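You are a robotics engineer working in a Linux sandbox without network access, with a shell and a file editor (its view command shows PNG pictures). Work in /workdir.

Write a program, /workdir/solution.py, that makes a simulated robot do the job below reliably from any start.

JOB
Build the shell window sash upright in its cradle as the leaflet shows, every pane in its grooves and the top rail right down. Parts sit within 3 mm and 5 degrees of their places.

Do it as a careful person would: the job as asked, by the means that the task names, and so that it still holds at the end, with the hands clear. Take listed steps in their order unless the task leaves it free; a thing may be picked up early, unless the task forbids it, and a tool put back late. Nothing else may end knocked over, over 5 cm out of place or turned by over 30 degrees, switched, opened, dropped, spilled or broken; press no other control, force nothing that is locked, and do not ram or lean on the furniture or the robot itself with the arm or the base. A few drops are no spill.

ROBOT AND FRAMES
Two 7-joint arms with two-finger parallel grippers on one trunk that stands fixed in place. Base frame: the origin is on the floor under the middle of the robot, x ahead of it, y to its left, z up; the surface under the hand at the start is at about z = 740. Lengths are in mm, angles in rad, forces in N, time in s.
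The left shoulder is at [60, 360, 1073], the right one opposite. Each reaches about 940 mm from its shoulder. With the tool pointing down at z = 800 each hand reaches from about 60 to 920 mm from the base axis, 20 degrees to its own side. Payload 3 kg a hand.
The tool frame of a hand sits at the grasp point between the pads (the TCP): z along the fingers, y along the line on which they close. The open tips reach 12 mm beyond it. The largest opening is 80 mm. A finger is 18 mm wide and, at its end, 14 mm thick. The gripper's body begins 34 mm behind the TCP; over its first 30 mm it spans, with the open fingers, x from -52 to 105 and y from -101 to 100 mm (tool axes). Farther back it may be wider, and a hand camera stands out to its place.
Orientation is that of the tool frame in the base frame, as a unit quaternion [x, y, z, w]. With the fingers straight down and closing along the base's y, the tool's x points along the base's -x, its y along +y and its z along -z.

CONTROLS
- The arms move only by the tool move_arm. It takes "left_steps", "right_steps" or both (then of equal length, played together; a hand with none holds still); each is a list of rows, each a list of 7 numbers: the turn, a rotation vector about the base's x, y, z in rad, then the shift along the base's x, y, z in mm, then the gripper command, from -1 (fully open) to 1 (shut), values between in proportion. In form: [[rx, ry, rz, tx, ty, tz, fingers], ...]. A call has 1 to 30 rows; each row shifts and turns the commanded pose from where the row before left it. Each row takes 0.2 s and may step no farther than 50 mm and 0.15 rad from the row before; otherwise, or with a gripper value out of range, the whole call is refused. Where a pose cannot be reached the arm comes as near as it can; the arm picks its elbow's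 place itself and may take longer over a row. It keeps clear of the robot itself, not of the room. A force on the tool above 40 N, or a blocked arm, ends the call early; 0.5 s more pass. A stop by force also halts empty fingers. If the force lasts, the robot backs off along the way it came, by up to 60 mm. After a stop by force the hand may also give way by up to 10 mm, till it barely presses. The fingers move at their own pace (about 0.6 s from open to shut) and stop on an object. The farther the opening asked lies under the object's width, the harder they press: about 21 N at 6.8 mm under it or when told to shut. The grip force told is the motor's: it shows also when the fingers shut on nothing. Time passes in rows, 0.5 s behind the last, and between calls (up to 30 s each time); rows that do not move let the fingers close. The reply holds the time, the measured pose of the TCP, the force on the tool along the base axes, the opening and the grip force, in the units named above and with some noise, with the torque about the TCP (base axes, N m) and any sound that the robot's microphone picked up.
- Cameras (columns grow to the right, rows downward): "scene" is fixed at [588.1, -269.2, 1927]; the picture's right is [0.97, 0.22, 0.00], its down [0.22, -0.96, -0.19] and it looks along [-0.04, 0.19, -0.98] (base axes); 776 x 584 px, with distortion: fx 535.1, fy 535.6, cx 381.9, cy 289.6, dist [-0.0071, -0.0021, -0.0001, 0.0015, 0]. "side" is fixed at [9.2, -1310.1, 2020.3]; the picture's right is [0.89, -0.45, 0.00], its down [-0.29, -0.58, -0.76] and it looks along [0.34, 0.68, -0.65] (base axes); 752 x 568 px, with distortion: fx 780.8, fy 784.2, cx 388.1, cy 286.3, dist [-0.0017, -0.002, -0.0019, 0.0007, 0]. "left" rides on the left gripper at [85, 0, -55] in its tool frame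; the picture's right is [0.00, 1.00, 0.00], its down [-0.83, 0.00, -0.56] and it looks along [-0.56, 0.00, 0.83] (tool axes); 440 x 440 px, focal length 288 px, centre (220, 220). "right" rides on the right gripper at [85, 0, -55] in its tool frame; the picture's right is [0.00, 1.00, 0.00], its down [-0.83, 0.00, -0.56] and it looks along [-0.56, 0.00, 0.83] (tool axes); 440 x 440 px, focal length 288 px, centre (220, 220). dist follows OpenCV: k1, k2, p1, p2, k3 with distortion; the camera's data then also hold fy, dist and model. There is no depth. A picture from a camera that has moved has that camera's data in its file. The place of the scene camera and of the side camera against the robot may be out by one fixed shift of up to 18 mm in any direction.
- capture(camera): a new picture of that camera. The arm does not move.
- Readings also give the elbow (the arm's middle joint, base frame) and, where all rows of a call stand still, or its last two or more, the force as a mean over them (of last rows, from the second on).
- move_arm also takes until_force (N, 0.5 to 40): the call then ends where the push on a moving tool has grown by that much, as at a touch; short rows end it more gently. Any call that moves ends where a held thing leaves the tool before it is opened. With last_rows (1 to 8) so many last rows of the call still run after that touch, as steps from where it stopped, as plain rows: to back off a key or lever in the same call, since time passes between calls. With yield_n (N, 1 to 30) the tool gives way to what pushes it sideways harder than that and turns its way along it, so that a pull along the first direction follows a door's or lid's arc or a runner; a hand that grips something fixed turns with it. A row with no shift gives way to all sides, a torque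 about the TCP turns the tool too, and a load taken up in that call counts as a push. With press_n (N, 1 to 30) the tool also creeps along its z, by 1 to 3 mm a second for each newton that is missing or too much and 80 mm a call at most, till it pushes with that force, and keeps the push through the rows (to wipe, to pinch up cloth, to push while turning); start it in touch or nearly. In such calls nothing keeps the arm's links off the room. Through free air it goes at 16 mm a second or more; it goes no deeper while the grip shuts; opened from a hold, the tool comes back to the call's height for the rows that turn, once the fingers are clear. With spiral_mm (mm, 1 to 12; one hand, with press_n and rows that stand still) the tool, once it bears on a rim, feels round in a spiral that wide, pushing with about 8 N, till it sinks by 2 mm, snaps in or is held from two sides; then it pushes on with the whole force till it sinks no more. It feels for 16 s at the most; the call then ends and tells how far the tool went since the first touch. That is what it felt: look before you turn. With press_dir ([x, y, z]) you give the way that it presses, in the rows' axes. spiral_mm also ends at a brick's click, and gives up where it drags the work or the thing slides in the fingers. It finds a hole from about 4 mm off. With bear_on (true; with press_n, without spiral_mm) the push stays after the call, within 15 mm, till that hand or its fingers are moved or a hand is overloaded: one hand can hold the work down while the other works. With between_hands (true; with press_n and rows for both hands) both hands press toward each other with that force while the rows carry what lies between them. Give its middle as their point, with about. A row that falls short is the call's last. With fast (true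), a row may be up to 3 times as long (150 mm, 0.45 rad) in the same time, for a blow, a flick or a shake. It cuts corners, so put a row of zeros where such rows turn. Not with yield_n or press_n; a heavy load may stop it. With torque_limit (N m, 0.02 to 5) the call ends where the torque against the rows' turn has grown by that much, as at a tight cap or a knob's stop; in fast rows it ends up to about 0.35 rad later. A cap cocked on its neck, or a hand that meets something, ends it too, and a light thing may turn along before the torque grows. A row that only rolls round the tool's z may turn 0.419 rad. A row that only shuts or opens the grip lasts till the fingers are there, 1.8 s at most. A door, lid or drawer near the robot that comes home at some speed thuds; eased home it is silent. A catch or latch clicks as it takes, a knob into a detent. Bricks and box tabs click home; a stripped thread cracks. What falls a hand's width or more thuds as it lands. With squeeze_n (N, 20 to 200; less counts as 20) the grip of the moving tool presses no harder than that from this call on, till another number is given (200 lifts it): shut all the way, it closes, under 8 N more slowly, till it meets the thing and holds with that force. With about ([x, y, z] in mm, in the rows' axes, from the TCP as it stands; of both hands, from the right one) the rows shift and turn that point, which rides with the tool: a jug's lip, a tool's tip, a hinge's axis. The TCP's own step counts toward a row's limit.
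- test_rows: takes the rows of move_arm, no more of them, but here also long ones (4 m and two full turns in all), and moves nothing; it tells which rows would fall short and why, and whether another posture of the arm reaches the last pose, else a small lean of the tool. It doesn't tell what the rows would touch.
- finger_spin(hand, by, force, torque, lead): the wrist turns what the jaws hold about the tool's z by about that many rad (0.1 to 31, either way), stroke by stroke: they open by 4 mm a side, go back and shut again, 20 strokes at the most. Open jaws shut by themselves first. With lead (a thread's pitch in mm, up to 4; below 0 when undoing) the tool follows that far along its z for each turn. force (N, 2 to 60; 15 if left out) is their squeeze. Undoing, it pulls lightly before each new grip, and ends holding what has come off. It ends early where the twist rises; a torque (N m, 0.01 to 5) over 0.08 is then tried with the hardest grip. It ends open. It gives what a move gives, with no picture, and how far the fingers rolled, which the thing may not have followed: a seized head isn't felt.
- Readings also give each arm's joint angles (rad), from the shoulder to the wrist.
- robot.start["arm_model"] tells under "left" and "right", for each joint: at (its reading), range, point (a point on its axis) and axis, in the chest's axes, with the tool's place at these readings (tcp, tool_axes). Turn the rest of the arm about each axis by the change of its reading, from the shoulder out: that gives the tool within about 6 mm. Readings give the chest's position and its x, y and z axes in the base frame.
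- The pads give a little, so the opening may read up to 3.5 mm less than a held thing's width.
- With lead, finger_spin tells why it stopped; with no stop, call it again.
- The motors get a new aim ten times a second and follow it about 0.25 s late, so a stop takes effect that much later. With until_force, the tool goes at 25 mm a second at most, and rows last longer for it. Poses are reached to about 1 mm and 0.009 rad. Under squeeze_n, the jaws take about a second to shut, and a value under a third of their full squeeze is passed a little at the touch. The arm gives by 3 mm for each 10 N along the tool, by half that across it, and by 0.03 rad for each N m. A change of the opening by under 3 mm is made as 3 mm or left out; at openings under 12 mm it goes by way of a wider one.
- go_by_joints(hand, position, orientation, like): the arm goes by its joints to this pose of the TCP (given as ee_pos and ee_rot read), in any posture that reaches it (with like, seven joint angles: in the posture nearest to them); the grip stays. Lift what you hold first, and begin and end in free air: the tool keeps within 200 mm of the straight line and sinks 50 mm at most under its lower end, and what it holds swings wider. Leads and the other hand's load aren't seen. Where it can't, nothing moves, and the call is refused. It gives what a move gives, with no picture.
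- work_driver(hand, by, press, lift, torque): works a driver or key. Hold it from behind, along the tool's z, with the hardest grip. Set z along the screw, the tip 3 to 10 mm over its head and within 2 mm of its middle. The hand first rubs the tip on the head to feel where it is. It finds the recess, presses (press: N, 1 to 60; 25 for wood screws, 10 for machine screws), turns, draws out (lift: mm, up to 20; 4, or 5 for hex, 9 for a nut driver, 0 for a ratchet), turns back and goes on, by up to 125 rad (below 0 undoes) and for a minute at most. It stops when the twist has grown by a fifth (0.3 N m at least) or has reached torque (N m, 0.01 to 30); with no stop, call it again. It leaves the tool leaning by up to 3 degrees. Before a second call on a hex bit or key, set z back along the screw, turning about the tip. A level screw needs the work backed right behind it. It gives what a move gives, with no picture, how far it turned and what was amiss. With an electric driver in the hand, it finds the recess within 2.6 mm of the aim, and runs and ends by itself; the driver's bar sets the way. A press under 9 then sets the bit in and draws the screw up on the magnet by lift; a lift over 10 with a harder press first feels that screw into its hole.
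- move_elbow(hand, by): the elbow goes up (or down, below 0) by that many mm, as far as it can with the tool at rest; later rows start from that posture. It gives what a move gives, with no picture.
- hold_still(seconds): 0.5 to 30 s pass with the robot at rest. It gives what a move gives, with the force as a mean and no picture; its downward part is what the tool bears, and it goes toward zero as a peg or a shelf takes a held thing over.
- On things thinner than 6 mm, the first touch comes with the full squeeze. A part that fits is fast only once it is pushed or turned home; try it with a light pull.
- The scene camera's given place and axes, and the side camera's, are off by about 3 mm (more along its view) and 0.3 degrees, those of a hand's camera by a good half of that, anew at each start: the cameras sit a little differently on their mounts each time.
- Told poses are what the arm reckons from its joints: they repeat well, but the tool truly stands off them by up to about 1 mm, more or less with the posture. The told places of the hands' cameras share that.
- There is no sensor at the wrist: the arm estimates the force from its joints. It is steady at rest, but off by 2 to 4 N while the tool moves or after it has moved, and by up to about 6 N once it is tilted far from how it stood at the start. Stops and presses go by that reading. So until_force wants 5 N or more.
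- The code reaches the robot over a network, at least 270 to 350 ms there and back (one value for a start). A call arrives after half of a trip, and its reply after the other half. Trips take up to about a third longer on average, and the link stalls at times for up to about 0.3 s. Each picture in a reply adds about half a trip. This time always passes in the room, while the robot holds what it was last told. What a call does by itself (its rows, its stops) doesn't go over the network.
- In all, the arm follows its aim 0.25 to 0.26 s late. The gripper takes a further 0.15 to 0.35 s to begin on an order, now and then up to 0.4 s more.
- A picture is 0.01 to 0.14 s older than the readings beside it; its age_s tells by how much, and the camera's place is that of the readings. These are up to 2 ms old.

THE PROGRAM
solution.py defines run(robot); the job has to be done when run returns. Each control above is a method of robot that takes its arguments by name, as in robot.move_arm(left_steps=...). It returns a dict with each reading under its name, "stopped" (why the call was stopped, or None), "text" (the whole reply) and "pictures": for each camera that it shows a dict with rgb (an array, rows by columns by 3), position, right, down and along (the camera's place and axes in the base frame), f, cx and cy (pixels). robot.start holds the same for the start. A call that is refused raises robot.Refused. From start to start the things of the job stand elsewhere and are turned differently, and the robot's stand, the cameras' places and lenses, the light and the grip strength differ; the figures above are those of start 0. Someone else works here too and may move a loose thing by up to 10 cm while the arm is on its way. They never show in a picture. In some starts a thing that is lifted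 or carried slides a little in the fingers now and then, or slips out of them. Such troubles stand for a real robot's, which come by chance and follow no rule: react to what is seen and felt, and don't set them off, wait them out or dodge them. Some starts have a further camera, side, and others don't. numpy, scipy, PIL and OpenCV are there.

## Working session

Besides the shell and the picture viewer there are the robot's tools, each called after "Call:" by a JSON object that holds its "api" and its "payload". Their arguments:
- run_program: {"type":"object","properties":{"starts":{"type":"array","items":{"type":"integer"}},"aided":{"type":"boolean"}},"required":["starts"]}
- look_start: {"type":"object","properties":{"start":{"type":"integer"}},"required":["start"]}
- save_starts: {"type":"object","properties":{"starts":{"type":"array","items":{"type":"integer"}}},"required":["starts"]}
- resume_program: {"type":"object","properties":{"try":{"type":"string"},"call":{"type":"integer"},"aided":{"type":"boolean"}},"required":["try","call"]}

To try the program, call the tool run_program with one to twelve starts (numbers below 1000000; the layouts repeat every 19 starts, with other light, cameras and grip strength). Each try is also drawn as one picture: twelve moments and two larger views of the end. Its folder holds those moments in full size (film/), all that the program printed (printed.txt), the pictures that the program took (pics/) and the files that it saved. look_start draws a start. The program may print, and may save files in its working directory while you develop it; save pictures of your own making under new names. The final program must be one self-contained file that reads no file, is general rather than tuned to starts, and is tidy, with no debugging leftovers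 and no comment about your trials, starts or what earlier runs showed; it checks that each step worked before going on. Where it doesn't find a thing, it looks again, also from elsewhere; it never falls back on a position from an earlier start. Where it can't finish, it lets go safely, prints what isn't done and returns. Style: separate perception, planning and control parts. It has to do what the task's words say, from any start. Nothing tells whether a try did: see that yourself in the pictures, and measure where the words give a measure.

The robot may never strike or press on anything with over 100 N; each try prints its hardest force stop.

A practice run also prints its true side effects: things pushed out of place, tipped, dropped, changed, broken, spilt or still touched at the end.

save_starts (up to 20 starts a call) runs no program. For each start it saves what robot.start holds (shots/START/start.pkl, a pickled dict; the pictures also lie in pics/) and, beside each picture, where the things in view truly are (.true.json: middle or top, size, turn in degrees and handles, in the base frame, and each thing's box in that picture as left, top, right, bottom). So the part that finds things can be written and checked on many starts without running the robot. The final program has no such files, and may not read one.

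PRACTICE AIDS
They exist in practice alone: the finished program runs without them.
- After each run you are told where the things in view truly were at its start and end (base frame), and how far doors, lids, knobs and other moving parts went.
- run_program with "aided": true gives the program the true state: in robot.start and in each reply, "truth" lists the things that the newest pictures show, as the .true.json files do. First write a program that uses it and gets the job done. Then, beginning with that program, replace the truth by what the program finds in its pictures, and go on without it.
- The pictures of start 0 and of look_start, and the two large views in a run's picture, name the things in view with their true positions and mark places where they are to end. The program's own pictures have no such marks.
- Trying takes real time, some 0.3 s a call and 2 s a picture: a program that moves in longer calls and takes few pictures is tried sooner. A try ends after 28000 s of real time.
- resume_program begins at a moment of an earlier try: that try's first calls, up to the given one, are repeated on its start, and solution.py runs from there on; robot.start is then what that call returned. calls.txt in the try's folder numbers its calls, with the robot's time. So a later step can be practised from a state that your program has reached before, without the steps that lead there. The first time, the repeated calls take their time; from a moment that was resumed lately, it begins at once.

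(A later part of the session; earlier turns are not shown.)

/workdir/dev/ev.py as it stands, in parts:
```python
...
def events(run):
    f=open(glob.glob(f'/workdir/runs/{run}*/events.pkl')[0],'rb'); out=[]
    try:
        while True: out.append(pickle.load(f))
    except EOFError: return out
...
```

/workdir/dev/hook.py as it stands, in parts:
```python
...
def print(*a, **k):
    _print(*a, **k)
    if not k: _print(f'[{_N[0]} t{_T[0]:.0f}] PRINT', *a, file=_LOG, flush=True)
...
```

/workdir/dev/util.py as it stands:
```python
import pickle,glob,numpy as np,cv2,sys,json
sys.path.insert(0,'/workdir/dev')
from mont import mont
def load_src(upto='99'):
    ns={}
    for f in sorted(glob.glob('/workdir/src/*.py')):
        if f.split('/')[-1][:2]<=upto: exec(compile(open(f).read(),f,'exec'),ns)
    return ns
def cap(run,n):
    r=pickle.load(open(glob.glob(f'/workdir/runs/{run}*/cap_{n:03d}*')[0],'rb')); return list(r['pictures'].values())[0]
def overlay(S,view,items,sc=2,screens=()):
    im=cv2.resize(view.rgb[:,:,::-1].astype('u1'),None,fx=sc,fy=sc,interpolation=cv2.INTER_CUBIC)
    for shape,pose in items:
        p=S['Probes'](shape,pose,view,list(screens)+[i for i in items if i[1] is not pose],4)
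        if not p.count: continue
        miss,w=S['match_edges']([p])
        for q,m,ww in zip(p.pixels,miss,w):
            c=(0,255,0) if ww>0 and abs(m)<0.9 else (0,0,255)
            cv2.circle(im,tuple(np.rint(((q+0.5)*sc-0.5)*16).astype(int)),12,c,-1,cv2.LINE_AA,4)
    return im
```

Call:
{"api": "run_program", "payload": {"starts": [123,124,125,126,127,128,129,130,131,132,133,134]}}

```text
start 123: the program ran to its end; ended at 1028 s after 382 calls; force stops 0; side effects: none; picture: runs/042_start123/film.png
truly, at the start (base frame, mm): sash rail middle [424.0, 19.0, 754.0], turned -101.0 degrees; sash rail middle [701.0, 27.0, 754.0], turned -94.0 degrees; sash stile middle [423.0, -298.0, 753.0], turned 125.0 degrees; sash mullion middle [677.0, -262.0, 748.0], turned -95.0 degrees; sash mullion middle [733.0, -277.0, 748.0], turned 87.0 degrees; sash mullion middle [826.0, -280.0, 748.0], turned 61.0 degrees; sash stile middle [601.0, -331.0, 753.0], turned -92.0 degrees; shell pane middle [489.0, 477.0, 779.0], turned -101.0 degrees; shell pane middle [473.0, 391.0, 779.0], turned -101.0 degrees; shell pane middle [544.0, 467.0, 779.0], turned -101.0 degrees; shell pane middle [528.0, 380.0, 779.0], turned -101.0 degrees; shell pane middle [599.0, 456.0, 779.0], turned -101.0 degrees; shell pane middle [583.0, 370.0, 779.0], turned -101.0 degrees; shell pane middle [654.0, 446.0, 779.0], turned -101.0 degrees; shell pane middle [638.0, 360.0, 779.0], turned -101.0 degrees; short bar middle [824.0, 150.0, 747.0], turned -168.0 degrees
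truly, at the end (base frame, mm): sash rail middle [633.0, 50.0, 769.0], turned -90.0 degrees; sash rail middle [633.0, 50.0, 930.0], turned -90.0 degrees; sash stile middle [633.0, -107.0, 849.0], turned -95.0 degrees; sash mullion middle [633.0, -26.0, 849.0], turned 160.0 degrees; sash mullion middle [633.0, 50.0, 849.0], turned 170.0 degrees; sash mullion middle [633.0, 126.0, 849.0], turned 74.0 degrees; sash stile middle [633.0, 207.0, 849.0], turned -52.0 degrees; shell pane middle [633.0, 89.0, 812.0], turned 90.0 degrees; shell pane middle [633.0, 164.0, 812.0], turned -90.0 degrees; shell pane middle [633.0, -64.0, 812.0], turned 90.0 degrees; shell pane middle [633.0, 12.0, 812.0], turned 90.0 degrees; shell pane middle [632.0, 88.0, 885.0], turned 90.0 degrees; shell pane middle [632.0, 165.0, 885.0], turned 90.0 degrees; shell pane middle [633.0, -64.0, 885.0], turned 90.0 degrees; shell pane middle [633.0, 12.0, 885.0], turned 90.0 degrees; short bar middle [632.0, 164.0, 849.0], turned 90.0 degrees
The sash is built.

start 124: the program ran to its end; ended at 1132 s after 418 calls; force stops 0; side effects: none; picture: runs/042_start124/film.png
truly, at the start (base frame, mm): sash rail middle [522.0, -65.0, 754.0], turned -77.0 degrees; sash rail middle [740.0, -56.0, 754.0], turned -84.0 degrees; sash stile middle [415.0, -345.0, 753.0], turned -81.0 degrees; sash mullion middle [685.0, -411.0, 748.0], turned -88.0 degrees; sash mullion middle [744.0, -415.0, 748.0], turned -92.0 degrees; sash mullion middle [899.0, -355.0, 748.0], turned -5.0 degrees; sash stile middle [559.0, -412.0, 753.0], turned -105.0 degrees; shell pane middle [659.0, 310.0, 779.0], turned -90.0 degrees; shell pane middle [659.0, 222.0, 779.0], turned -90.0 degrees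; shell pane middle [715.0, 310.0, 779.0], turned -90.0 degrees; shell pane middle [715.0, 222.0, 779.0], turned -90.0 degrees; shell pane middle [771.0, 310.0, 779.0], turned -90.0 degrees; shell pane middle [771.0, 222.0, 779.0], turned -90.0 degrees; shell pane middle [827.0, 311.0, 779.0], turned -90.0 degrees; shell pane middle [827.0, 223.0, 779.0], turned -90.0 degrees; short bar middle [745.0, -261.0, 747.0], turned -175.0 degrees
truly, at the end (base frame, mm): sash rail middle [633.0, -99.0, 930.0], turned -90.0 degrees; sash rail middle [633.0, -100.0, 769.0], turned -90.0 degrees; sash stile middle [633.0, -257.0, 850.0], turned -91.0 degrees; sash mullion middle [633.0, -100.0, 850.0], turned 87.0 degrees; sash mullion middle [633.0, -23.0, 849.0], turned -39.0 degrees; sash mullion middle [633.0, -176.0, 850.0], turned 95.0 degrees; sash stile middle [633.0, 58.0, 850.0], turned -89.0 degrees; shell pane middle [633.0, 15.0, 812.0], turned -90.0 degrees; shell pane middle [633.0, -61.0, 812.0], turned -90.0 degrees; shell pane middle [634.0, 14.0, 885.0], turned -90.0 degrees; shell pane middle [633.0, -137.0, 812.0], turned -90.0 degrees; shell pane middle [633.0, -214.0, 812.0], turned -90.0 degrees; shell pane middle [634.0, -62.0, 885.0], turned -90.0 degrees; shell pane middle [634.0, -138.0, 885.0], turned 90.0 degrees; shell pane middle [634.0, -213.0, 885.0], turned -90.0 degrees; short bar middle [633.0, -61.0, 849.0], turned -90.0 degrees
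the bar slipped out of the right hand
the pane slipped out of the left hand
The sash is built.

start 125: the program ran to its end; ended at 1018 s after 371 calls; force stops 0; side effects: none; picture: runs/042_start125/film.png
truly, at the start (base frame, mm): sash rail middle [499.0, -13.0, 754.0], turned -86.0 degrees; sash rail middle [678.0, -63.0, 754.0], turned -98.0 degrees; sash stile middle [509.0, -390.0, 753.0], turned -94.0 degrees; sash mullion middle [613.0, -390.0, 748.0], turned -90.0 degrees; sash mullion middle [765.0, -476.0, 748.0], turned -58.0 degrees; sash mullion middle [365.0, -293.0, 748.0], turned -107.0 degrees; sash stile middle [568.0, -354.0, 753.0], turned -86.0 degrees; shell pane middle [526.0, 342.0, 779.0], turned -93.0 degrees; shell pane middle [520.0, 254.0, 779.0], turned -93.0 degrees; shell pane middle [582.0, 339.0, 779.0], turned -93.0 degrees; shell pane middle [576.0, 251.0, 779.0], turned -93.0 degrees; shell pane middle [638.0, 335.0, 779.0], turned -93.0 degrees; shell pane middle [632.0, 248.0, 779.0], turned -93.0 degrees; shell pane middle [693.0, 332.0, 779.0], turned -93.0 degrees; shell pane middle [688.0, 244.0, 779.0], turned -93.0 degrees; short bar middle [780.0, 165.0, 747.0], turned -109.0 degrees
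truly, at the end (base frame, mm): sash rail middle [583.0, -50.0, 930.0], turned -90.0 degrees; sash rail middle [583.0, -50.0, 769.0], turned -90.0 degrees; sash stile middle [583.0, 107.0, 849.0], turned 108.0 degrees; sash mullion middle [583.0, -126.0, 849.0], turned -42.0 degrees; sash mullion middle [583.0, -50.0, 849.0], turned 2.0 degrees; sash mullion middle [583.0, 26.0, 849.0], turned 94.0 degrees; sash stile middle [583.0, -207.0, 849.0], turned 56.0 degrees; shell pane middle [583.0, -12.0, 812.0], turned -90.0 degrees; shell pane middle [583.0, 64.0, 812.0], turned -90.0 degrees; shell pane middle [583.0, -164.0, 812.0], turned -90.0 degrees; shell pane middle [583.0, -88.0, 812.0], turned -90.0 degrees; shell pane middle [583.0, -12.0, 885.0], turned -90.0 degrees; shell pane middle [584.0, 64.0, 885.0], turned -90.0 degrees; shell pane middle [582.0, -164.0, 885.0], turned -90.0 degrees; shell pane middle [583.0, -88.0, 885.0], turned -90.0 degrees; short bar middle [583.0, -88.0, 849.0], turned -90.0 degrees
The sash is built.

start 126: the program ran to its end; ended at 1012 s after 369 calls; force stops 0; side effects: none; picture: runs/042_start126/film.png
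truly, at the start (base frame, mm): sash rail middle [509.0, 93.0, 754.0], turned -90.0 degrees; sash rail middle [710.0, 62.0, 754.0], turned -84.0 degrees; sash stile middle [488.0, -324.0, 753.0], turned -106.0 degrees; sash mullion middle [667.0, -305.0, 748.0], turned -93.0 degrees; sash mullion middle [725.0, -364.0, 748.0], turned 84.0 degrees; sash mullion middle [783.0, -290.0, 748.0], turned -90.0 degrees; sash stile middle [589.0, -335.0, 753.0], turned -88.0 degrees; shell pane middle [644.0, 412.0, 779.0], turned -63.0 degrees; shell pane middle [684.0, 334.0, 779.0], turned -63.0 degrees; shell pane middle [694.0, 438.0, 779.0], turned -63.0 degrees; shell pane middle [734.0, 360.0, 779.0], turned -63.0 degrees; shell pane middle [743.0, 464.0, 779.0], turned -63.0 degrees; shell pane middle [784.0, 386.0, 779.0], turned -63.0 degrees; shell pane middle [793.0, 490.0, 779.0], turned -63.0 degrees; shell pane middle [833.0, 412.0, 779.0], turned -63.0 degrees; short bar middle [822.0, 182.0, 747.0], turned -59.0 degrees
truly, at the end (base frame, mm): sash rail middle [633.0, 50.0, 769.0], turned -90.0 degrees; sash rail middle [633.0, 50.0, 930.0], turned -90.0 degrees; sash stile middle [633.0, -107.0, 850.0], turned -74.0 degrees; sash mullion middle [633.0, 50.0, 850.0], turned -1.0 degrees; sash mullion middle [633.0, 126.0, 849.0], turned 139.0 degrees; sash mullion middle [633.0, -26.0, 850.0], turned -15.0 degrees; sash stile middle [633.0, 207.0, 849.0], turned 179.0 degrees; shell pane middle [633.0, 165.0, 812.0], turned -90.0 degrees; shell pane middle [633.0, 89.0, 812.0], turned -90.0 degrees; shell pane middle [633.0, 12.0, 812.0], turned -90.0 degrees; shell pane middle [632.0, -64.0, 812.0], turned -90.0 degrees; shell pane middle [634.0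, 164.0, 885.0], turned -90.0 degrees; shell pane middle [634.0, 88.0, 885.0], turned -90.0 degrees; shell pane middle [632.0, 12.0, 885.0], turned -90.0 degrees; shell pane middle [633.0, -64.0, 885.0], turned -90.0 degrees; short bar middle [634.0, 164.0, 849.0], turned -90.0 degrees
the fingers closed amiss at a stile
The sash is built.

start 127: the program ran to its end; ended at 1006 s after 371 calls; force stops 0; side effects: none; picture: runs/042_start127/film.png
truly, at the start (base frame, mm): sash rail middle [516.0, 67.0, 754.0], turned -92.0 degrees; sash rail middle [678.0, 66.0, 754.0], turned -95.0 degrees; sash stile middle [553.0, -345.0, 753.0], turned 117.0 degrees; sash mullion middle [358.0, -340.0, 748.0], turned 51.0 degrees; sash mullion middle [658.0, -296.0, 748.0], turned -79.0 degrees; sash mullion middle [734.0, -239.0, 748.0], turned -83.0 degrees; sash stile middle [852.0, -297.0, 753.0], turned -47.0 degrees; shell pane middle [476.0, 435.0, 779.0], turned -66.0 degrees; shell pane middle [511.0, 355.0, 779.0], turned -66.0 degrees; shell pane middle [527.0, 458.0, 779.0], turned -66.0 degrees; shell pane middle [563.0, 378.0, 779.0], turned -66.0 degrees; shell pane middle [578.0, 481.0, 779.0], turned -66.0 degrees; shell pane middle [614.0, 400.0, 779.0], turned -66.0 degrees; shell pane middle [629.0, 504.0, 779.0], turned -66.0 degrees; shell pane middle [665.0, 423.0, 779.0], turned -66.0 degrees; short bar middle [759.0, 294.0, 747.0], turned -69.0 degrees
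truly, at the end (base frame, mm): sash rail middle [583.0, 50.0, 930.0], turned -90.0 degrees; sash rail middle [583.0, 50.0, 769.0], turned -90.0 degrees; sash stile middle [583.0, 207.0, 849.0], turned 121.0 degrees; sash mullion middle [583.0, 127.0, 849.0], turned 8.0 degrees; sash mullion middle [583.0, 50.0, 849.0], turned -157.0 degrees; sash mullion middle [583.0, -26.0, 849.0], turned 176.0 degrees; sash stile middle [583.0, -107.0, 849.0], turned 166.0 degrees; shell pane middle [582.0, 165.0, 812.0], turned -90.0 degrees; shell pane middle [583.0, 89.0, 812.0], turned -90.0 degrees; shell pane middle [583.0, 12.0, 812.0], turned -90.0 degrees; shell pane middle [583.0, -64.0, 812.0], turned -90.0 degrees; shell pane middle [583.0, 164.0, 885.0], turned -90.0 degrees; shell pane middle [583.0, 88.0, 885.0], turned -90.0 degrees; shell pane middle [584.0, 13.0, 885.0], turned -90.0 degrees; shell pane middle [582.0, -64.0, 885.0], turned -90.0 degrees; short bar middle [583.0, 12.0, 849.0], turned -90.0 degrees
the stile slipped out of the right hand
the mullion slipped out of the right hand
the rail slipped out of the right hand
the rail slipped out of the right hand
The sash is built.

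start 128: the program ran to its end; ended at 1081 s after 397 calls; force stops 0; side effects: none; picture: runs/042_start128/film.png
truly, at the start (base frame, mm): sash rail middle [557.0, -63.0, 754.0], turned -95.0 degrees; sash rail middle [738.0, -83.0, 754.0], turned -91.0 degrees; sash stile middle [725.0, -436.0, 753.0], turned 87.0 degrees; sash mullion middle [867.0, -369.0, 748.0], turned 80.0 degrees; sash mullion middle [360.0, -237.0, 748.0], turned -90.0 degrees; sash mullion middle [800.0, -343.0, 748.0], turned -85.0 degrees; sash stile middle [534.0, -499.0, 753.0], turned 119.0 degrees; shell pane middle [556.0, 395.0, 779.0], turned -116.0 degrees; shell pane middle [517.0, 316.0, 779.0], turned -116.0 degrees; shell pane middle [607.0, 370.0, 779.0], turned -116.0 degrees; shell pane middle [567.0, 291.0, 779.0], turned -116.0 degrees; shell pane middle [657.0, 345.0, 779.0], turned -116.0 degrees; shell pane middle [618.0, 266.0, 779.0], turned -116.0 degrees; shell pane middle [707.0, 320.0, 779.0], turned -116.0 degrees; shell pane middle [668.0, 242.0, 779.0], turned -116.0 degrees; short bar middle [866.0, 264.0, 747.0], turned -140.0 degrees
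truly, at the end (base frame, mm): sash rail middle [633.0, -50.0, 930.0], turned -90.0 degrees; sash rail middle [633.0, -50.0, 769.0], turned -90.0 degrees; sash stile middle [633.0, -207.0, 849.0], turned 177.0 degrees; sash mullion middle [633.0, -50.0, 849.0], turned 173.0 degrees; sash mullion middle [633.0, 26.0, 850.0], turned 7.0 degrees; sash mullion middle [633.0, -126.0, 850.0], turned 40.0 degrees; sash stile middle [633.0, 107.0, 849.0], turned -109.0 degrees; shell pane middle [633.0, -12.0, 812.0], turned 90.0 degrees; shell pane middle [632.0, 64.0, 812.0], turned 90.0 degrees; shell pane middle [633.0, -164.0, 812.0], turned -90.0 degrees; shell pane middle [632.0, -88.0, 812.0], turned 90.0 degrees; shell pane middle [633.0, -12.0, 885.0], turned 90.0 degrees; shell pane middle [633.0, 64.0, 885.0], turned 90.0 degrees; shell pane middle [632.0, -164.0, 885.0], turned -90.0 degrees; shell pane middle [634.0, -89.0, 885.0], turned 90.0 degrees; short bar middle [633.0, -165.0, 849.0], turned -90.0 degrees
The sash is built.

start 129: the program ran to its end; ended at 1028 s after 368 calls; force stops 0; side effects: none; picture: runs/042_start129/film.png
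truly, at the start (base frame, mm): sash rail middle [489.0, 89.0, 754.0], turned 110.0 degrees; sash rail middle [724.0, 41.0, 754.0], turned -89.0 degrees; sash stile middle [578.0, -394.0, 753.0], turned 71.0 degrees; sash mullion middle [394.0, -258.0, 748.0], turned 104.0 degrees; sash mullion middle [689.0, -429.0, 748.0], turned -105.0 degrees; sash mullion middle [911.0, -358.0, 748.0], turned -36.0 degrees; sash stile middle [643.0, -245.0, 753.0], turned 170.0 degrees; shell pane middle [508.0, 433.0, 779.0], turned -94.0 degrees; shell pane middle [501.0, 345.0, 779.0], turned -94.0 degrees; shell pane middle [564.0, 429.0, 779.0], turned -94.0 degrees; shell pane middle [557.0, 341.0, 779.0], turned -94.0 degrees; shell pane middle [619.0, 425.0, 779.0], turned -94.0 degrees; shell pane middle [613.0, 337.0, 779.0], turned -94.0 degrees; shell pane middle [675.0, 421.0, 779.0], turned -94.0 degrees; shell pane middle [669.0, 333.0, 779.0], turned -94.0 degrees; short bar middle [826.0, 227.0, 747.0], turned -37.0 degrees
truly, at the end (base frame, mm): sash rail middle [634.0, 0.0, 930.0], turned 90.0 degrees; sash rail middle [633.0, 0.0, 769.0], turned -90.0 degrees; sash stile middle [633.0, 157.0, 849.0], turned -138.0 degrees; sash mullion middle [633.0, 76.0, 849.0], turned 32.0 degrees; sash mullion middle [633.0, 0.0, 849.0], turned -4.0 degrees; sash mullion middle [633.0, -76.0, 849.0], turned 16.0 degrees; sash stile middle [633.0, -157.0, 849.0], turned 176.0 degrees; shell pane middle [633.0, 39.0, 812.0], turned -91.0 degrees; shell pane middle [634.0, 115.0, 812.0], turned -90.0 degrees; shell pane middle [633.0, -114.0, 812.0], turned -90.0 degrees; shell pane middle [633.0, -38.0, 812.0], turned -90.0 degrees; shell pane middle [633.0,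 38.0, 885.0], turned -90.0 degrees; shell pane middle [633.0, 114.0, 885.0], turned -90.0 degrees; shell pane middle [633.0, -114.0, 885.0], turned -90.0 degrees; shell pane middle [634.0, -38.0, 885.0], turned -90.0 degrees; short bar middle [633.0, -38.0, 849.0], turned -90.0 degrees
the mullion slipped out of the right hand
The sash is built.

start 130: the program ran to its end; ended at 990 s after 362 calls; force stops 0; side effects: none; picture: runs/042_start130/film.png
truly, at the start (base frame, mm): sash rail middle [500.0, -131.0, 754.0], turned -68.0 degrees; sash rail middle [700.0, -127.0, 754.0], turned -89.0 degrees; sash stile middle [497.0, -509.0, 753.0], turned -55.0 degrees; sash mullion middle [676.0, -485.0, 748.0], turned -87.0 degrees; sash mullion middle [723.0, -440.0, 748.0], turned -90.0 degrees; sash mullion middle [793.0, -420.0, 748.0], turned -94.0 degrees; sash stile middle [616.0, -467.0, 753.0], turned -87.0 degrees; shell pane middle [559.0, 318.0, 779.0], turned -121.0 degrees; shell pane middle [513.0, 243.0, 779.0], turned -121.0 degrees; shell pane middle [607.0, 289.0, 779.0], turned -121.0 degrees; shell pane middle [561.0, 214.0, 779.0], turned -121.0 degrees; shell pane middle [655.0, 260.0, 779.0], turned -121.0 degrees; shell pane middle [609.0, 185.0, 779.0], turned -121.0 degrees; shell pane middle [703.0, 231.0, 779.0], turned -121.0 degrees; shell pane middle [657.0, 156.0, 779.0], turned -121.0 degrees; short bar middle [833.0, 252.0, 747.0], turned -115.0 degrees
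truly, at the end (base frame, mm): sash rail middle [633.0, -100.0, 769.0], turned -90.0 degrees; sash rail middle [633.0, -101.0, 930.0], turned -90.0 degrees; sash stile middle [633.0, 57.0, 849.0], turned -89.0 degrees; sash mullion middle [633.0, -100.0, 849.0], turned -21.0 degrees; sash mullion middle [633.0, -176.0, 849.0], turned 144.0 degrees; sash mullion middle [633.0, -24.0, 849.0], turned -92.0 degrees; sash stile middle [633.0, -258.0, 849.0], turned -121.0 degrees; shell pane middle [633.0, -62.0, 812.0], turned 90.0 degrees; shell pane middle [633.0, 14.0, 812.0], turned 90.0 degrees; shell pane middle [633.0, 13.0, 885.0], turned 89.0 degrees; shell pane middle [633.0, -139.0, 812.0], turned 90.0 degrees; shell pane middle [634.0, -63.0, 885.0], turned 90.0 degrees; shell pane middle [634.0, -215.0, 812.0], turned -90.0 degrees; shell pane middle [633.0, -215.0, 885.0], turned -90.0 degrees; shell pane middle [632.0, -139.0, 885.0], turned -90.0 degrees; short bar middle [633.0, -62.0, 849.0], turned 90.0 degrees
The sash is built.

start 131: the program ran to its end; ended at 943 s after 350 calls; force stops 0; side effects: none; picture: runs/042_start131/film.png
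truly, at the start (base frame, mm): sash rail middle [564.0, 3.0, 754.0], turned -88.0 degrees; sash rail middle [738.0, -71.0, 754.0], turned -87.0 degrees; sash stile middle [534.0, -362.0, 753.0], turned -90.0 degrees; sash mullion middle [688.0, -361.0, 748.0], turned -83.0 degrees; sash mullion middle [927.0, -334.0, 748.0], turned 47.0 degrees; sash mullion middle [605.0, -379.0, 748.0], turned -98.0 degrees; sash stile middle [393.0, -260.0, 753.0], turned 49.0 degrees; shell pane middle [545.0, 347.0, 779.0], turned -92.0 degrees; shell pane middle [542.0, 259.0, 779.0], turned -92.0 degrees; shell pane middle [601.0, 345.0, 779.0], turned -92.0 degrees; shell pane middle [598.0, 257.0, 779.0], turned -92.0 degrees; shell pane middle [657.0, 343.0, 779.0], turned -92.0 degrees; shell pane middle [654.0, 255.0, 779.0], turned -92.0 degrees; shell pane middle [713.0, 341.0, 779.0], turned -92.0 degrees; shell pane middle [710.0, 253.0, 779.0], turned -92.0 degrees; short bar middle [471.0, 170.0, 747.0], turned -130.0 degrees
truly, at the end (base frame, mm): sash rail middle [633.0, 0.0, 930.0], turned -90.0 degrees; sash rail middle [633.0, 0.0, 769.0], turned -90.0 degrees; sash stile middle [633.0, -157.0, 850.0], turned -90.0 degrees; sash mullion middle [633.0, -76.0, 849.0], turned 5.0 degrees; sash mullion middle [633.0, 76.0, 849.0], turned 168.0 degrees; sash mullion middle [633.0, 0.0, 849.0], turned 90.0 degrees; sash stile middle [633.0, 157.0, 850.0], turned -90.0 degrees; shell pane middle [633.0, 38.0, 812.0], turned -90.0 degrees; shell pane middle [633.0, 114.0, 812.0], turned -90.0 degrees; shell pane middle [633.0, -114.0, 812.0], turned -90.0 degrees; shell pane middle [633.0, -38.0, 812.0], turned -90.0 degrees; shell pane middle [633.0, 37.0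, 885.0], turned -91.0 degrees; shell pane middle [634.0, 113.0, 885.0], turned -90.0 degrees; shell pane middle [633.0, -115.0, 885.0], turned -89.0 degrees; shell pane middle [632.0, -39.0, 885.0], turned -90.0 degrees; short bar middle [633.0, 38.0, 849.0], turned -90.0 degrees
a stile was not where it had been
The sash is built.

start 132: the program ran to its end; ended at 1034 s after 379 calls; force stops 0; side effects: none; picture: runs/042_start132/film.png
truly, at the start (base frame, mm): sash rail middle [491.0, 29.0, 754.0], turned -94.0 degrees; sash rail middle [666.0, -35.0, 754.0], turned -84.0 degrees; sash stile middle [404.0, -454.0, 753.0], turned 31.0 degrees; sash mullion middle [625.0, -351.0, 748.0], turned -92.0 degrees; sash mullion middle [695.0, -329.0, 748.0], turned -76.0 degrees; sash mullion middle [814.0, -379.0, 748.0], turned -80.0 degrees; sash stile middle [527.0, -309.0, 753.0], turned -95.0 degrees; shell pane middle [427.0, 419.0, 779.0], turned -102.0 degrees; shell pane middle [409.0, 333.0, 779.0], turned -102.0 degrees; shell pane middle [482.0, 407.0, 779.0], turned -102.0 degrees; shell pane middle [463.0, 321.0, 779.0], turned -102.0 degrees; shell pane middle [537.0, 395.0, 779.0], turned -102.0 degrees; shell pane middle [518.0, 309.0, 779.0], turned -102.0 degrees; shell pane middle [591.0, 384.0, 779.0], turned -102.0 degrees; shell pane middle [573.0, 298.0, 779.0], turned -102.0 degrees; short bar middle [687.0, 183.0, 747.0], turned 16.0 degrees
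truly, at the end (base frame, mm): sash rail middle [583.0, 0.0, 769.0], turned -90.0 degrees; sash rail middle [584.0, 0.0, 930.0], turned -90.0 degrees; sash stile middle [583.0, -157.0, 849.0], turned 171.0 degrees; sash mullion middle [583.0, 0.0, 849.0], turned -3.0 degrees; sash mullion middle [583.0, 76.0, 849.0], turned -18.0 degrees; sash mullion middle [583.0, -76.0, 849.0], turned 16.0 degrees; sash stile middle [583.0, 157.0, 849.0], turned -156.0 degrees; shell pane middle [584.0, -114.0, 885.0], turned -90.0 degrees; shell pane middle [583.0, 114.0, 812.0], turned -90.0 degrees; shell pane middle [583.0, -38.0, 812.0], turned -90.0 degrees; shell pane middle [583.0, 38.0, 812.0], turned -90.0 degrees; shell pane middle [584.0, 114.0, 885.0], turned 90.0 degrees; shell pane middle [583.0, -114.0, 812.0], turned 90.0 degrees; shell pane middle [583.0, -38.0, 885.0], turned 90.0 degrees; shell pane middle [584.0, 38.0, 885.0], turned 90.0 degrees; short bar middle [583.0, -38.0, 849.0], turned 90.0 degrees
The sash is built.

start 133: the program ran to its end; ended at 1065 s after 379 calls; force stops 0; side effects: none; picture: runs/042_start133/film.png
truly, at the start (base frame, mm): sash rail middle [455.0, 10.0, 754.0], turned -87.0 degrees; sash rail middle [663.0, -50.0, 754.0], turned -88.0 degrees; sash stile middle [385.0, -196.0, 753.0], turned 96.0 degrees; sash mullion middle [586.0, -380.0, 748.0], turned -65.0 degrees; sash mullion middle [879.0, -366.0, 748.0], turned 107.0 degrees; sash mullion middle [759.0, -353.0, 748.0], turned -96.0 degrees; sash stile middle [484.0, -345.0, 753.0], turned -79.0 degrees; shell pane middle [415.0, 368.0, 779.0], turned -73.0 degrees; shell pane middle [441.0, 284.0, 779.0], turned -73.0 degrees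; shell pane middle [469.0, 384.0, 779.0], turned -73.0 degrees; shell pane middle [494.0, 300.0, 779.0], turned -73.0 degrees; shell pane middle [522.0, 400.0, 779.0], turned -73.0 degrees; shell pane middle [548.0, 316.0, 779.0], turned -73.0 degrees; shell pane middle [576.0, 416.0, 779.0], turned -73.0 degrees; shell pane middle [601.0, 332.0, 779.0], turned -73.0 degrees; short bar middle [774.0, 39.0, 747.0], turned 158.0 degrees
truly, at the end (base frame, mm): sash rail middle [583.0, 0.0, 769.0], turned -90.0 degrees; sash rail middle [583.0, 1.0, 930.0], turned -90.0 degrees; sash stile middle [583.0, 158.0, 849.0], turned -154.0 degrees; sash mullion middle [583.0, 0.0, 849.0], turned 69.0 degrees; sash mullion middle [583.0, 76.0, 849.0], turned -17.0 degrees; sash mullion middle [583.0, -76.0, 849.0], turned -20.0 degrees; sash stile middle [583.0, -157.0, 849.0], turned 44.0 degrees; shell pane middle [582.0, -114.0, 885.0], turned -90.0 degrees; shell pane middle [582.0, 115.0, 812.0], turned -90.0 degrees; shell pane middle [583.0, 38.0, 812.0], turned -90.0 degrees; shell pane middle [583.0, -37.0, 812.0], turned -90.0 degrees; shell pane middle [583.0, -114.0, 812.0], turned -90.0 degrees; shell pane middle [583.0, 115.0, 885.0], turned -90.0 degrees; shell pane middle [582.0, 38.0, 885.0], turned -90.0 degrees; shell pane middle [582.0, -38.0, 885.0], turned -90.0 degrees; short bar middle [582.0, -38.0, 849.0], turned 90.0 degrees
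the short bar 2 is not in its place
The sash is built.

start 134: the program ran to its end; ended at 1145 s after 426 calls; force stops 0; side effects: none; picture: runs/042_start134/film.png
truly, at the start (base frame, mm): sash rail middle [516.0, -6.0, 754.0], turned -87.0 degrees; sash rail middle [744.0, -5.0, 754.0], turned -101.0 degrees; sash stile middle [415.0, -254.0, 753.0], turned 73.0 degrees; sash mullion middle [838.0, -102.0, 748.0], turned 94.0 degrees; sash mullion middle [724.0, -292.0, 748.0], turned -89.0 degrees; sash mullion middle [783.0, -360.0, 748.0], turned -78.0 degrees; sash stile middle [651.0, -313.0, 753.0], turned -91.0 degrees; shell pane middle [490.0, 442.0, 779.0], turned -77.0 degrees; shell pane middle [509.0, 356.0, 779.0], turned -77.0 degrees; shell pane middle [545.0, 454.0, 779.0], turned -77.0 degrees; shell pane middle [564.0, 368.0, 779.0], turned -77.0 degrees; shell pane middle [599.0, 466.0, 779.0], turned -77.0 degrees; shell pane middle [619.0, 381.0, 779.0], turned -77.0 degrees; shell pane middle [654.0, 479.0, 779.0], turned -77.0 degrees; shell pane middle [673.0, 393.0, 779.0], turned -77.0 degrees; short bar middle [844.0, 328.0, 747.0], turned 7.0 degrees
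truly, at the end (base frame, mm): sash rail middle [633.0, 50.0, 930.0], turned -90.0 degrees; sash rail middle [633.0, 50.0, 769.0], turned -90.0 degrees; sash stile middle [633.0, -107.0, 849.0], turned -29.0 degrees; sash mullion middle [633.0, 126.0, 849.0], turned 142.0 degrees; sash mullion middle [633.0, 50.0, 849.0], turned -97.0 degrees; sash mullion middle [633.0, -26.0, 850.0], turned 112.0 degrees; sash stile middle [633.0, 207.0, 849.0], turned -6.0 degrees; shell pane middle [634.0, 164.0, 812.0], turned -90.0 degrees; shell pane middle [633.0, 88.0, 812.0], turned -90.0 degrees; shell pane middle [633.0, 12.0, 812.0], turned -90.0 degrees; shell pane middle [633.0, -64.0, 812.0], turned -90.0 degrees; shell pane middle [634.0, 164.0, 885.0], turned -90.0 degrees; shell pane middle [633.0, 88.0, 885.0], turned -90.0 degrees; shell pane middle [633.0, 12.0, 885.0], turned -90.0 degrees; shell pane middle [632.0, -64.0, 885.0], turned -90.0 degrees; short bar middle [633.0, 164.0, 849.0], turned 90.0 degrees
the rail slipped out of the right hand
the rail slipped out of the left hand
The sash is built.
```

```bash
cd /workdir; grep -v 'until_force\| sash v\|fit inspect\|watch' runs/042_start133/log.txt | cut -c1-220 | awk '/== short bar 1/{f=1} /== upper pane 1/{f=0} f' | head -70
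```

```text
[197 t568] == short bar 1 left from [749.3 382.9 747. ] tilt 0 cost 14.6 lift 53.0 open 46 cpu 83 wall 1901
[200 t579]  fit find_again bar v1 0.99/0.97/0.79/193 [ 0.4 -1.1  0.1] [ 0.   0.  -0.7] 
[202 t584]  feel 9 [ 0.2  0.1 -0.4] [-0.2  0.1  0.2] F [-0.9, 1.0, -0.5]
[203 t586]  fingers 19.6 31.6
[208 t596]  fit fit_held bar v2 0.82/0.94/0.57/287 [-0.1 -0.  -0.2] [-0.2 -0.  -0.2] 
[208 t596]  fit fit_held bar v1 0.72/0.78/0.62/32 [ 0.  -0.4  0.7] [0.1 0.  0. ] 
[208 t596]  fit fit_held bar v2 0.83/0.95/0.58/284 [-0.1  0.6 -0.7] [-0.2 -0.  -0.1] 
[209 t604]  feel 12 [ 0.3  0.5 -0.2] [-0.1  0.   0. ] F [1.7, 0.3, 0.0]
[212 t606]  fit height_by_edges bar v1 0.59/0.73/0.44/75 [ 0.  -0.   1.2] [-0.2 -0.   0. ] 
[214 t609]  fit height_by_edges bar v1 0.50/0.87/0.34/105 [ 0.  -0.   0.8] [-0.  0.  0.] 
[214 t609]  height short bar 1 2.0
[214 t609] == short bar 2 left from [774.9  40.  747. ] tilt 0 cost 14.3 lift 53.0 open 46 cpu 85 wall 2072
[219 t630]  fit find_again bar v1 0.96/0.94/0.76/195 [-1.6 -1.7  0. ] [0.  0.  0.2] 
[221 t635]  feel 9 [-0.2  0.4 -0.6] [ 0.1 -0.  -0.3] F [0.4, 2.0, 2.1]
[222 t637]  fingers 19.6 32.2
[226 t647]  fit fit_held bar v2 0.83/0.81/0.59/277 [-0.1 -1.4  0.3] [ 0.2 -0.  -0.2] 
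[226 t647]  fit fit_held bar v1 0.83/0.81/0.72/30 [ 0.  -3.5  0.8] [0.1 0.  0. ] 
[226 t647]  fit fit_held bar v2 0.83/0.80/0.59/277 [-0.1  1.8 -0.8] [ 0.  -0.  -0.2] 
[227 t655]  feel 12 [ 1.1 -0.3  3.5] [-0.2 -0.  -0.2] F [-2.3, 1.9, 7.5]
[234 t664]  height short bar 2 None
[234 t664] PRINT the short bar 2 is not in its place
[237 t675] stock rack[505. 352. 740.] bar[ 777. -224.  747.] bar[737. 223. 747.] rail[336. 175. 754.] bar[384.  39. 747.] missing []
[237 t675] == short bar 2 right from [ 777.2 -223.6  747. ] tilt 0 cost 14.0 lift 53.0 open 46 cpu 91 wall 2339
[239 t680]  fit find_again bar v1 0.99/0.97/0.80/191 [ 0.7 -1.1  0.1] [ 0.  -0.  -0.2] 
[241 t685]  feel 9 [-0.1  0.4 -0.1] [-0.1  0.1  0.1] F [-1.1, 0.1, 0.0]
[242 t687]  fingers 19.6 32.0
[247 t701]  fit fit_held bar v2 0.88/0.93/0.58/286 [-0.1 -0.4 -0.4] [-0.3  0.  -0. ] 
[247 t701]  fit fit_held bar v1 0.88/0.76/0.73/32 [ 0.  -1.   0.4] [ 0.1  0.  -0. ] 
[247 t701]  fit fit_held bar v2 0.88/0.93/0.59/285 [-0.1  0.5 -0.6] [-0.4  0.1 -0. ] 
[248 t709]  feel 12 [-0.1  0.1  0.1] [ 0.2  0.1 -0.1] F [0.5, -1.4, -0.3]
[251 t711]  fit height_by_edges bar v1 0.77/0.88/0.54/77 [-0.  -0.  -0.2] [ 0.1  0.  -0. ] 
[251 t711]  height short bar 2 -0.1
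[251 t711] == aside bar to [443.8   0.5 747. ] left from [384.1  38.5 747. ] tilt 0 cost 4.0 lift 0.0 open 80 cpu 94 wall 2501
[256 t732]  fit find_again bar v1 0.98/0.97/0.77/248 [ 0.4  0.3 -0.1] [-0.   0.  -0.2] 
[258 t737]  feel 9 [ 0.   0.1 -0.1] [ 0.1 -0.2  0.2] F [0.3, 0.0, -0.7]
[259 t739]  fingers 64.4 32.0
[261 t744]  feel 8 [0.4 0.4 0.2] [-0.   0.1 -0.1] F [1.2, 0.5, 0.1]
[263 t747] == short bar 3 right from [443.8   0.5 747. ] tilt 0 cost 13.3 lift 53.0 open 46 cpu 96 wall 2589
[268 t763]  fit find_again bar v1 1.00/0.97/0.83/193 [2.8 0.5 0. ] [-0.   0.  -0.2] 
[270 t768]  feel 9 [-0.  -0.2 -0.5] [-0.2 -0.1  0.2] F [-0.3, -0.1, 0.0]
[271 t770]  fingers 19.6 32.0
[275 t778]  fit fit_held bar v2 0.90/0.95/0.62/286 [-0.   0.3 -0. ] [-0.4  0.  -0. ] 
[275 t778]  fit fit_held bar v1 0.80/0.70/0.66/35 [ 0.  -0.5  0.7] [ 0.7 -0.  -0. ] 
[275 t778]  fit fit_held bar v1 0.48/0.26/0.41/33 [ 0.  -2.1 -0.1] [ 0. -0.  0.] 
[275 t778]  fit fit_held bar v1 0.67/0.67/0.48/33 [-0.   1.2  0.1] [ 0. -0. -0.] 
[275 t778]  fit fit_held bar v1 0.58/0.42/0.47/33 [0.  4.  0.1] [-0.1 -0.  -0. ] 
[275 t778]  fit fit_held bar v1 0.57/0.74/0.46/35 [-0.  -2.7 -0.2] [-0. -0.  0.] 
[275 t778]  fit fit_held bar v2 0.89/0.95/0.61/286 [-0.   0.7 -0.7] [-1.1  0.  -0. ] 
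[276 t786]  feel 12 [-0.  -0.1 -0.2] [0.2 0.3 0. ] F [-0.2, -0.6, -1.7]
[279 t789]  fit height_by_edges bar v1 0.84/0.87/0.57/75 [-0.1  0.1 -2.1] [ 0.  0. -0.] 
[279 t789]  height short bar 3 -0.1
[279 t789] == aside bar to [443.8   0.5 747. ] left from [736.8 223.  747. ] tilt 10 cost 2.8 lift 0.0 open 46 cpu 100 wall 2724
[282 t801]  fit find_again bar v1 0.98/0.97/0.78/196 [ 0.5 -0.3  0. ] [ 0.  -0.   0.2] 
[284 t806]  feel 9 [ 0.1 -0.1 -0.4] [-0.1  0.2 -0.1] F [1.0, 0.5, 2.5]
[285 t807]  fingers 19.6 31.7
[289 t822]  feel 8 [ 0.  -0.3  0.7] [-0.1  0.  -0. ] F [-1.3, 1.5, 2.2]
[291 t825] == short bar 4 right from [443.8   0.5 747. ] tilt 0 cost 13.3 lift 53.0 open 46 cpu 101 wall 2792
[294 t836]  fit find_again bar v1 0.99/0.97/0.82/195 [1.7 0.2 0.1] [ 0.   0.  -0.1] 
[296 t841]  feel 9 [-0.3  0.3 -0.3] [ 0.1  0.1 -0.1] F [-1.3, -0.2, 0.3]
[297 t842]  fingers 19.6 31.8
[301 t852]  fit fit_held bar v2 0.92/0.95/0.65/287 [-0.1 -0.1 -0.1] [-0.6 -0.   0. ] 
[301 t852]  fit fit_held bar v1 0.76/0.79/0.64/34 [ 0.   0.1 -0.1] [-0.1  0.   0. ] 
[301 t852]  fit fit_held bar v2 0.92/0.93/0.65/287 [-0.1 -0.3 -0.1] [-0.5 -0.  -0. ] 
[302 t859]  feel 12 [ 0.2  0.2 -0.3] [-0.2 -0.   0. ] F [-0.4, -1.3, -0.7]
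[305 t862]  fit height_by_edges bar v1 0.88/0.73/0.57/76 [-0.1 -0.1 -1.7] [0. 0. 0.] 
[305 t862]  height short bar 4 0.3
```

View /workdir/runs/042_start133/film.png

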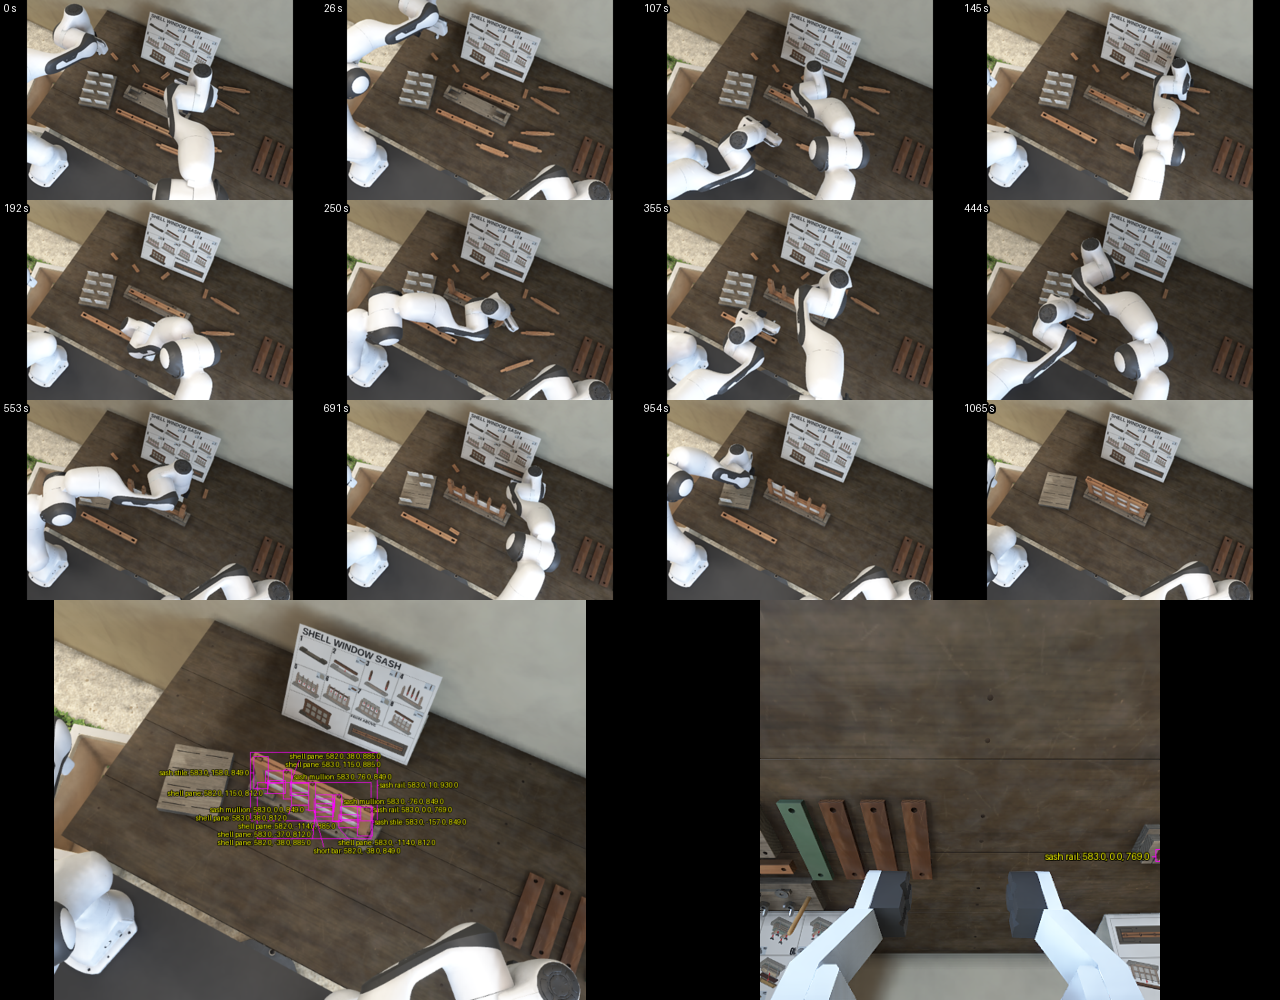

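```bash
cd /workdir/dev; cat ev.py; sed -n '224,236p' ../runs/042_start133/calls.txt | cut -c1-160; python - <<'EOF'
from ev import *
E=events('042_start133')
for e in E:
    if e[1]=='call' and 224<=e[0]<=236:
        r=e[4]; print(e[0],e[2],{k:(v if 'steps' not in k else len(v)) for k,v in e[3].items()}, r.get('left_ee_pos'), r.get('left_grip_width'), r.get('left_ft_force'), r.get('stopped'), [l for l in r['text'].split('\n') if 'sound' in l or 'heard' in l or 'thud' in l])
EOF
```

```text
from util import *
def events(run):
    f=open(glob.glob(f'/workdir/runs/{run}*/events.pkl')[0],'rb'); out=[]
    try:
        while True: out.append(pickle.load(f))
    except EOFError: return out
def pic(E,n):
    return next(list(e[4]['pictures'].values())[0] for e in E if e[0]==n and e[1]=='call')
def crop(S,p,point,half=60,sc=4):
    v=S['View'](p); c=v.project(np.array(point,float)); 
    M=np.array([[sc,0,half*sc-c[0]*sc],[0,sc,half*sc-c[1]*sc]]); im=cv2.warpAffine(p['rgb'][:,:,::-1].copy(),M,(2*half*sc,2*half*sc),flags=cv2.INTER_CUBIC)
    return im[::-1,::-1].copy() if p['down'][2]>0 else im
224 647.3 s move_arm
225 647.6 s capture
226 648.4 s capture
227 654.7 s move_arm
228 656.6 s move_arm
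229 658.0 s move_arm
230 658.5 s capture
231 661.0 s move_arm
232 661.3 s capture
233 663.8 s move_arm
234 664.1 s capture
235 670.4 s move_arm
236 674.6 s move_arm
224 move_arm {'right_steps': 22} [583.6, 38.4, 974.5] 19.6 [-0.2, 0.8, -0.3] None []
225 capture {'camera': 'right'} None None None None []
226 capture {'camera': 'left'} None None None None []
227 move_arm {'left_steps': 24, 'until_force': 12} [583.1, 37.2, 914.0] 20.0 [-2.3, 1.9, 7.5] None []
228 move_arm {'left_steps': 1} [583.3, 37.1, 914.3] 31.8 [-1.3, 1.3, -0.9] None []
229 move_arm {'left_steps': 3} [582.4, 37.4, 980.0] 31.8 [0.4, 1.5, -1.6] None []
230 capture {'camera': 'right'} None None None None []
231 move_arm {'right_steps': 4} [582.2, 37.0, 980.2] 31.8 [1.1, 1.9, -0.7] None []
232 capture {'camera': 'right'} None None None None []
233 move_arm {'right_steps': 4} [582.2, 37.1, 980.1] 31.8 [0.9, 1.1, -0.3] None []
234 capture {'camera': 'right'} None None None None []
235 move_arm {'right_steps': 23} [582.1, 37.2, 980.2] 31.8 [1.1, 1.8, 0.1] None []
236 move_arm {'left_steps': 17} [569.1, 38.5, 1048.6] 79.9 [0.8, -0.2, -0.8] None []
```

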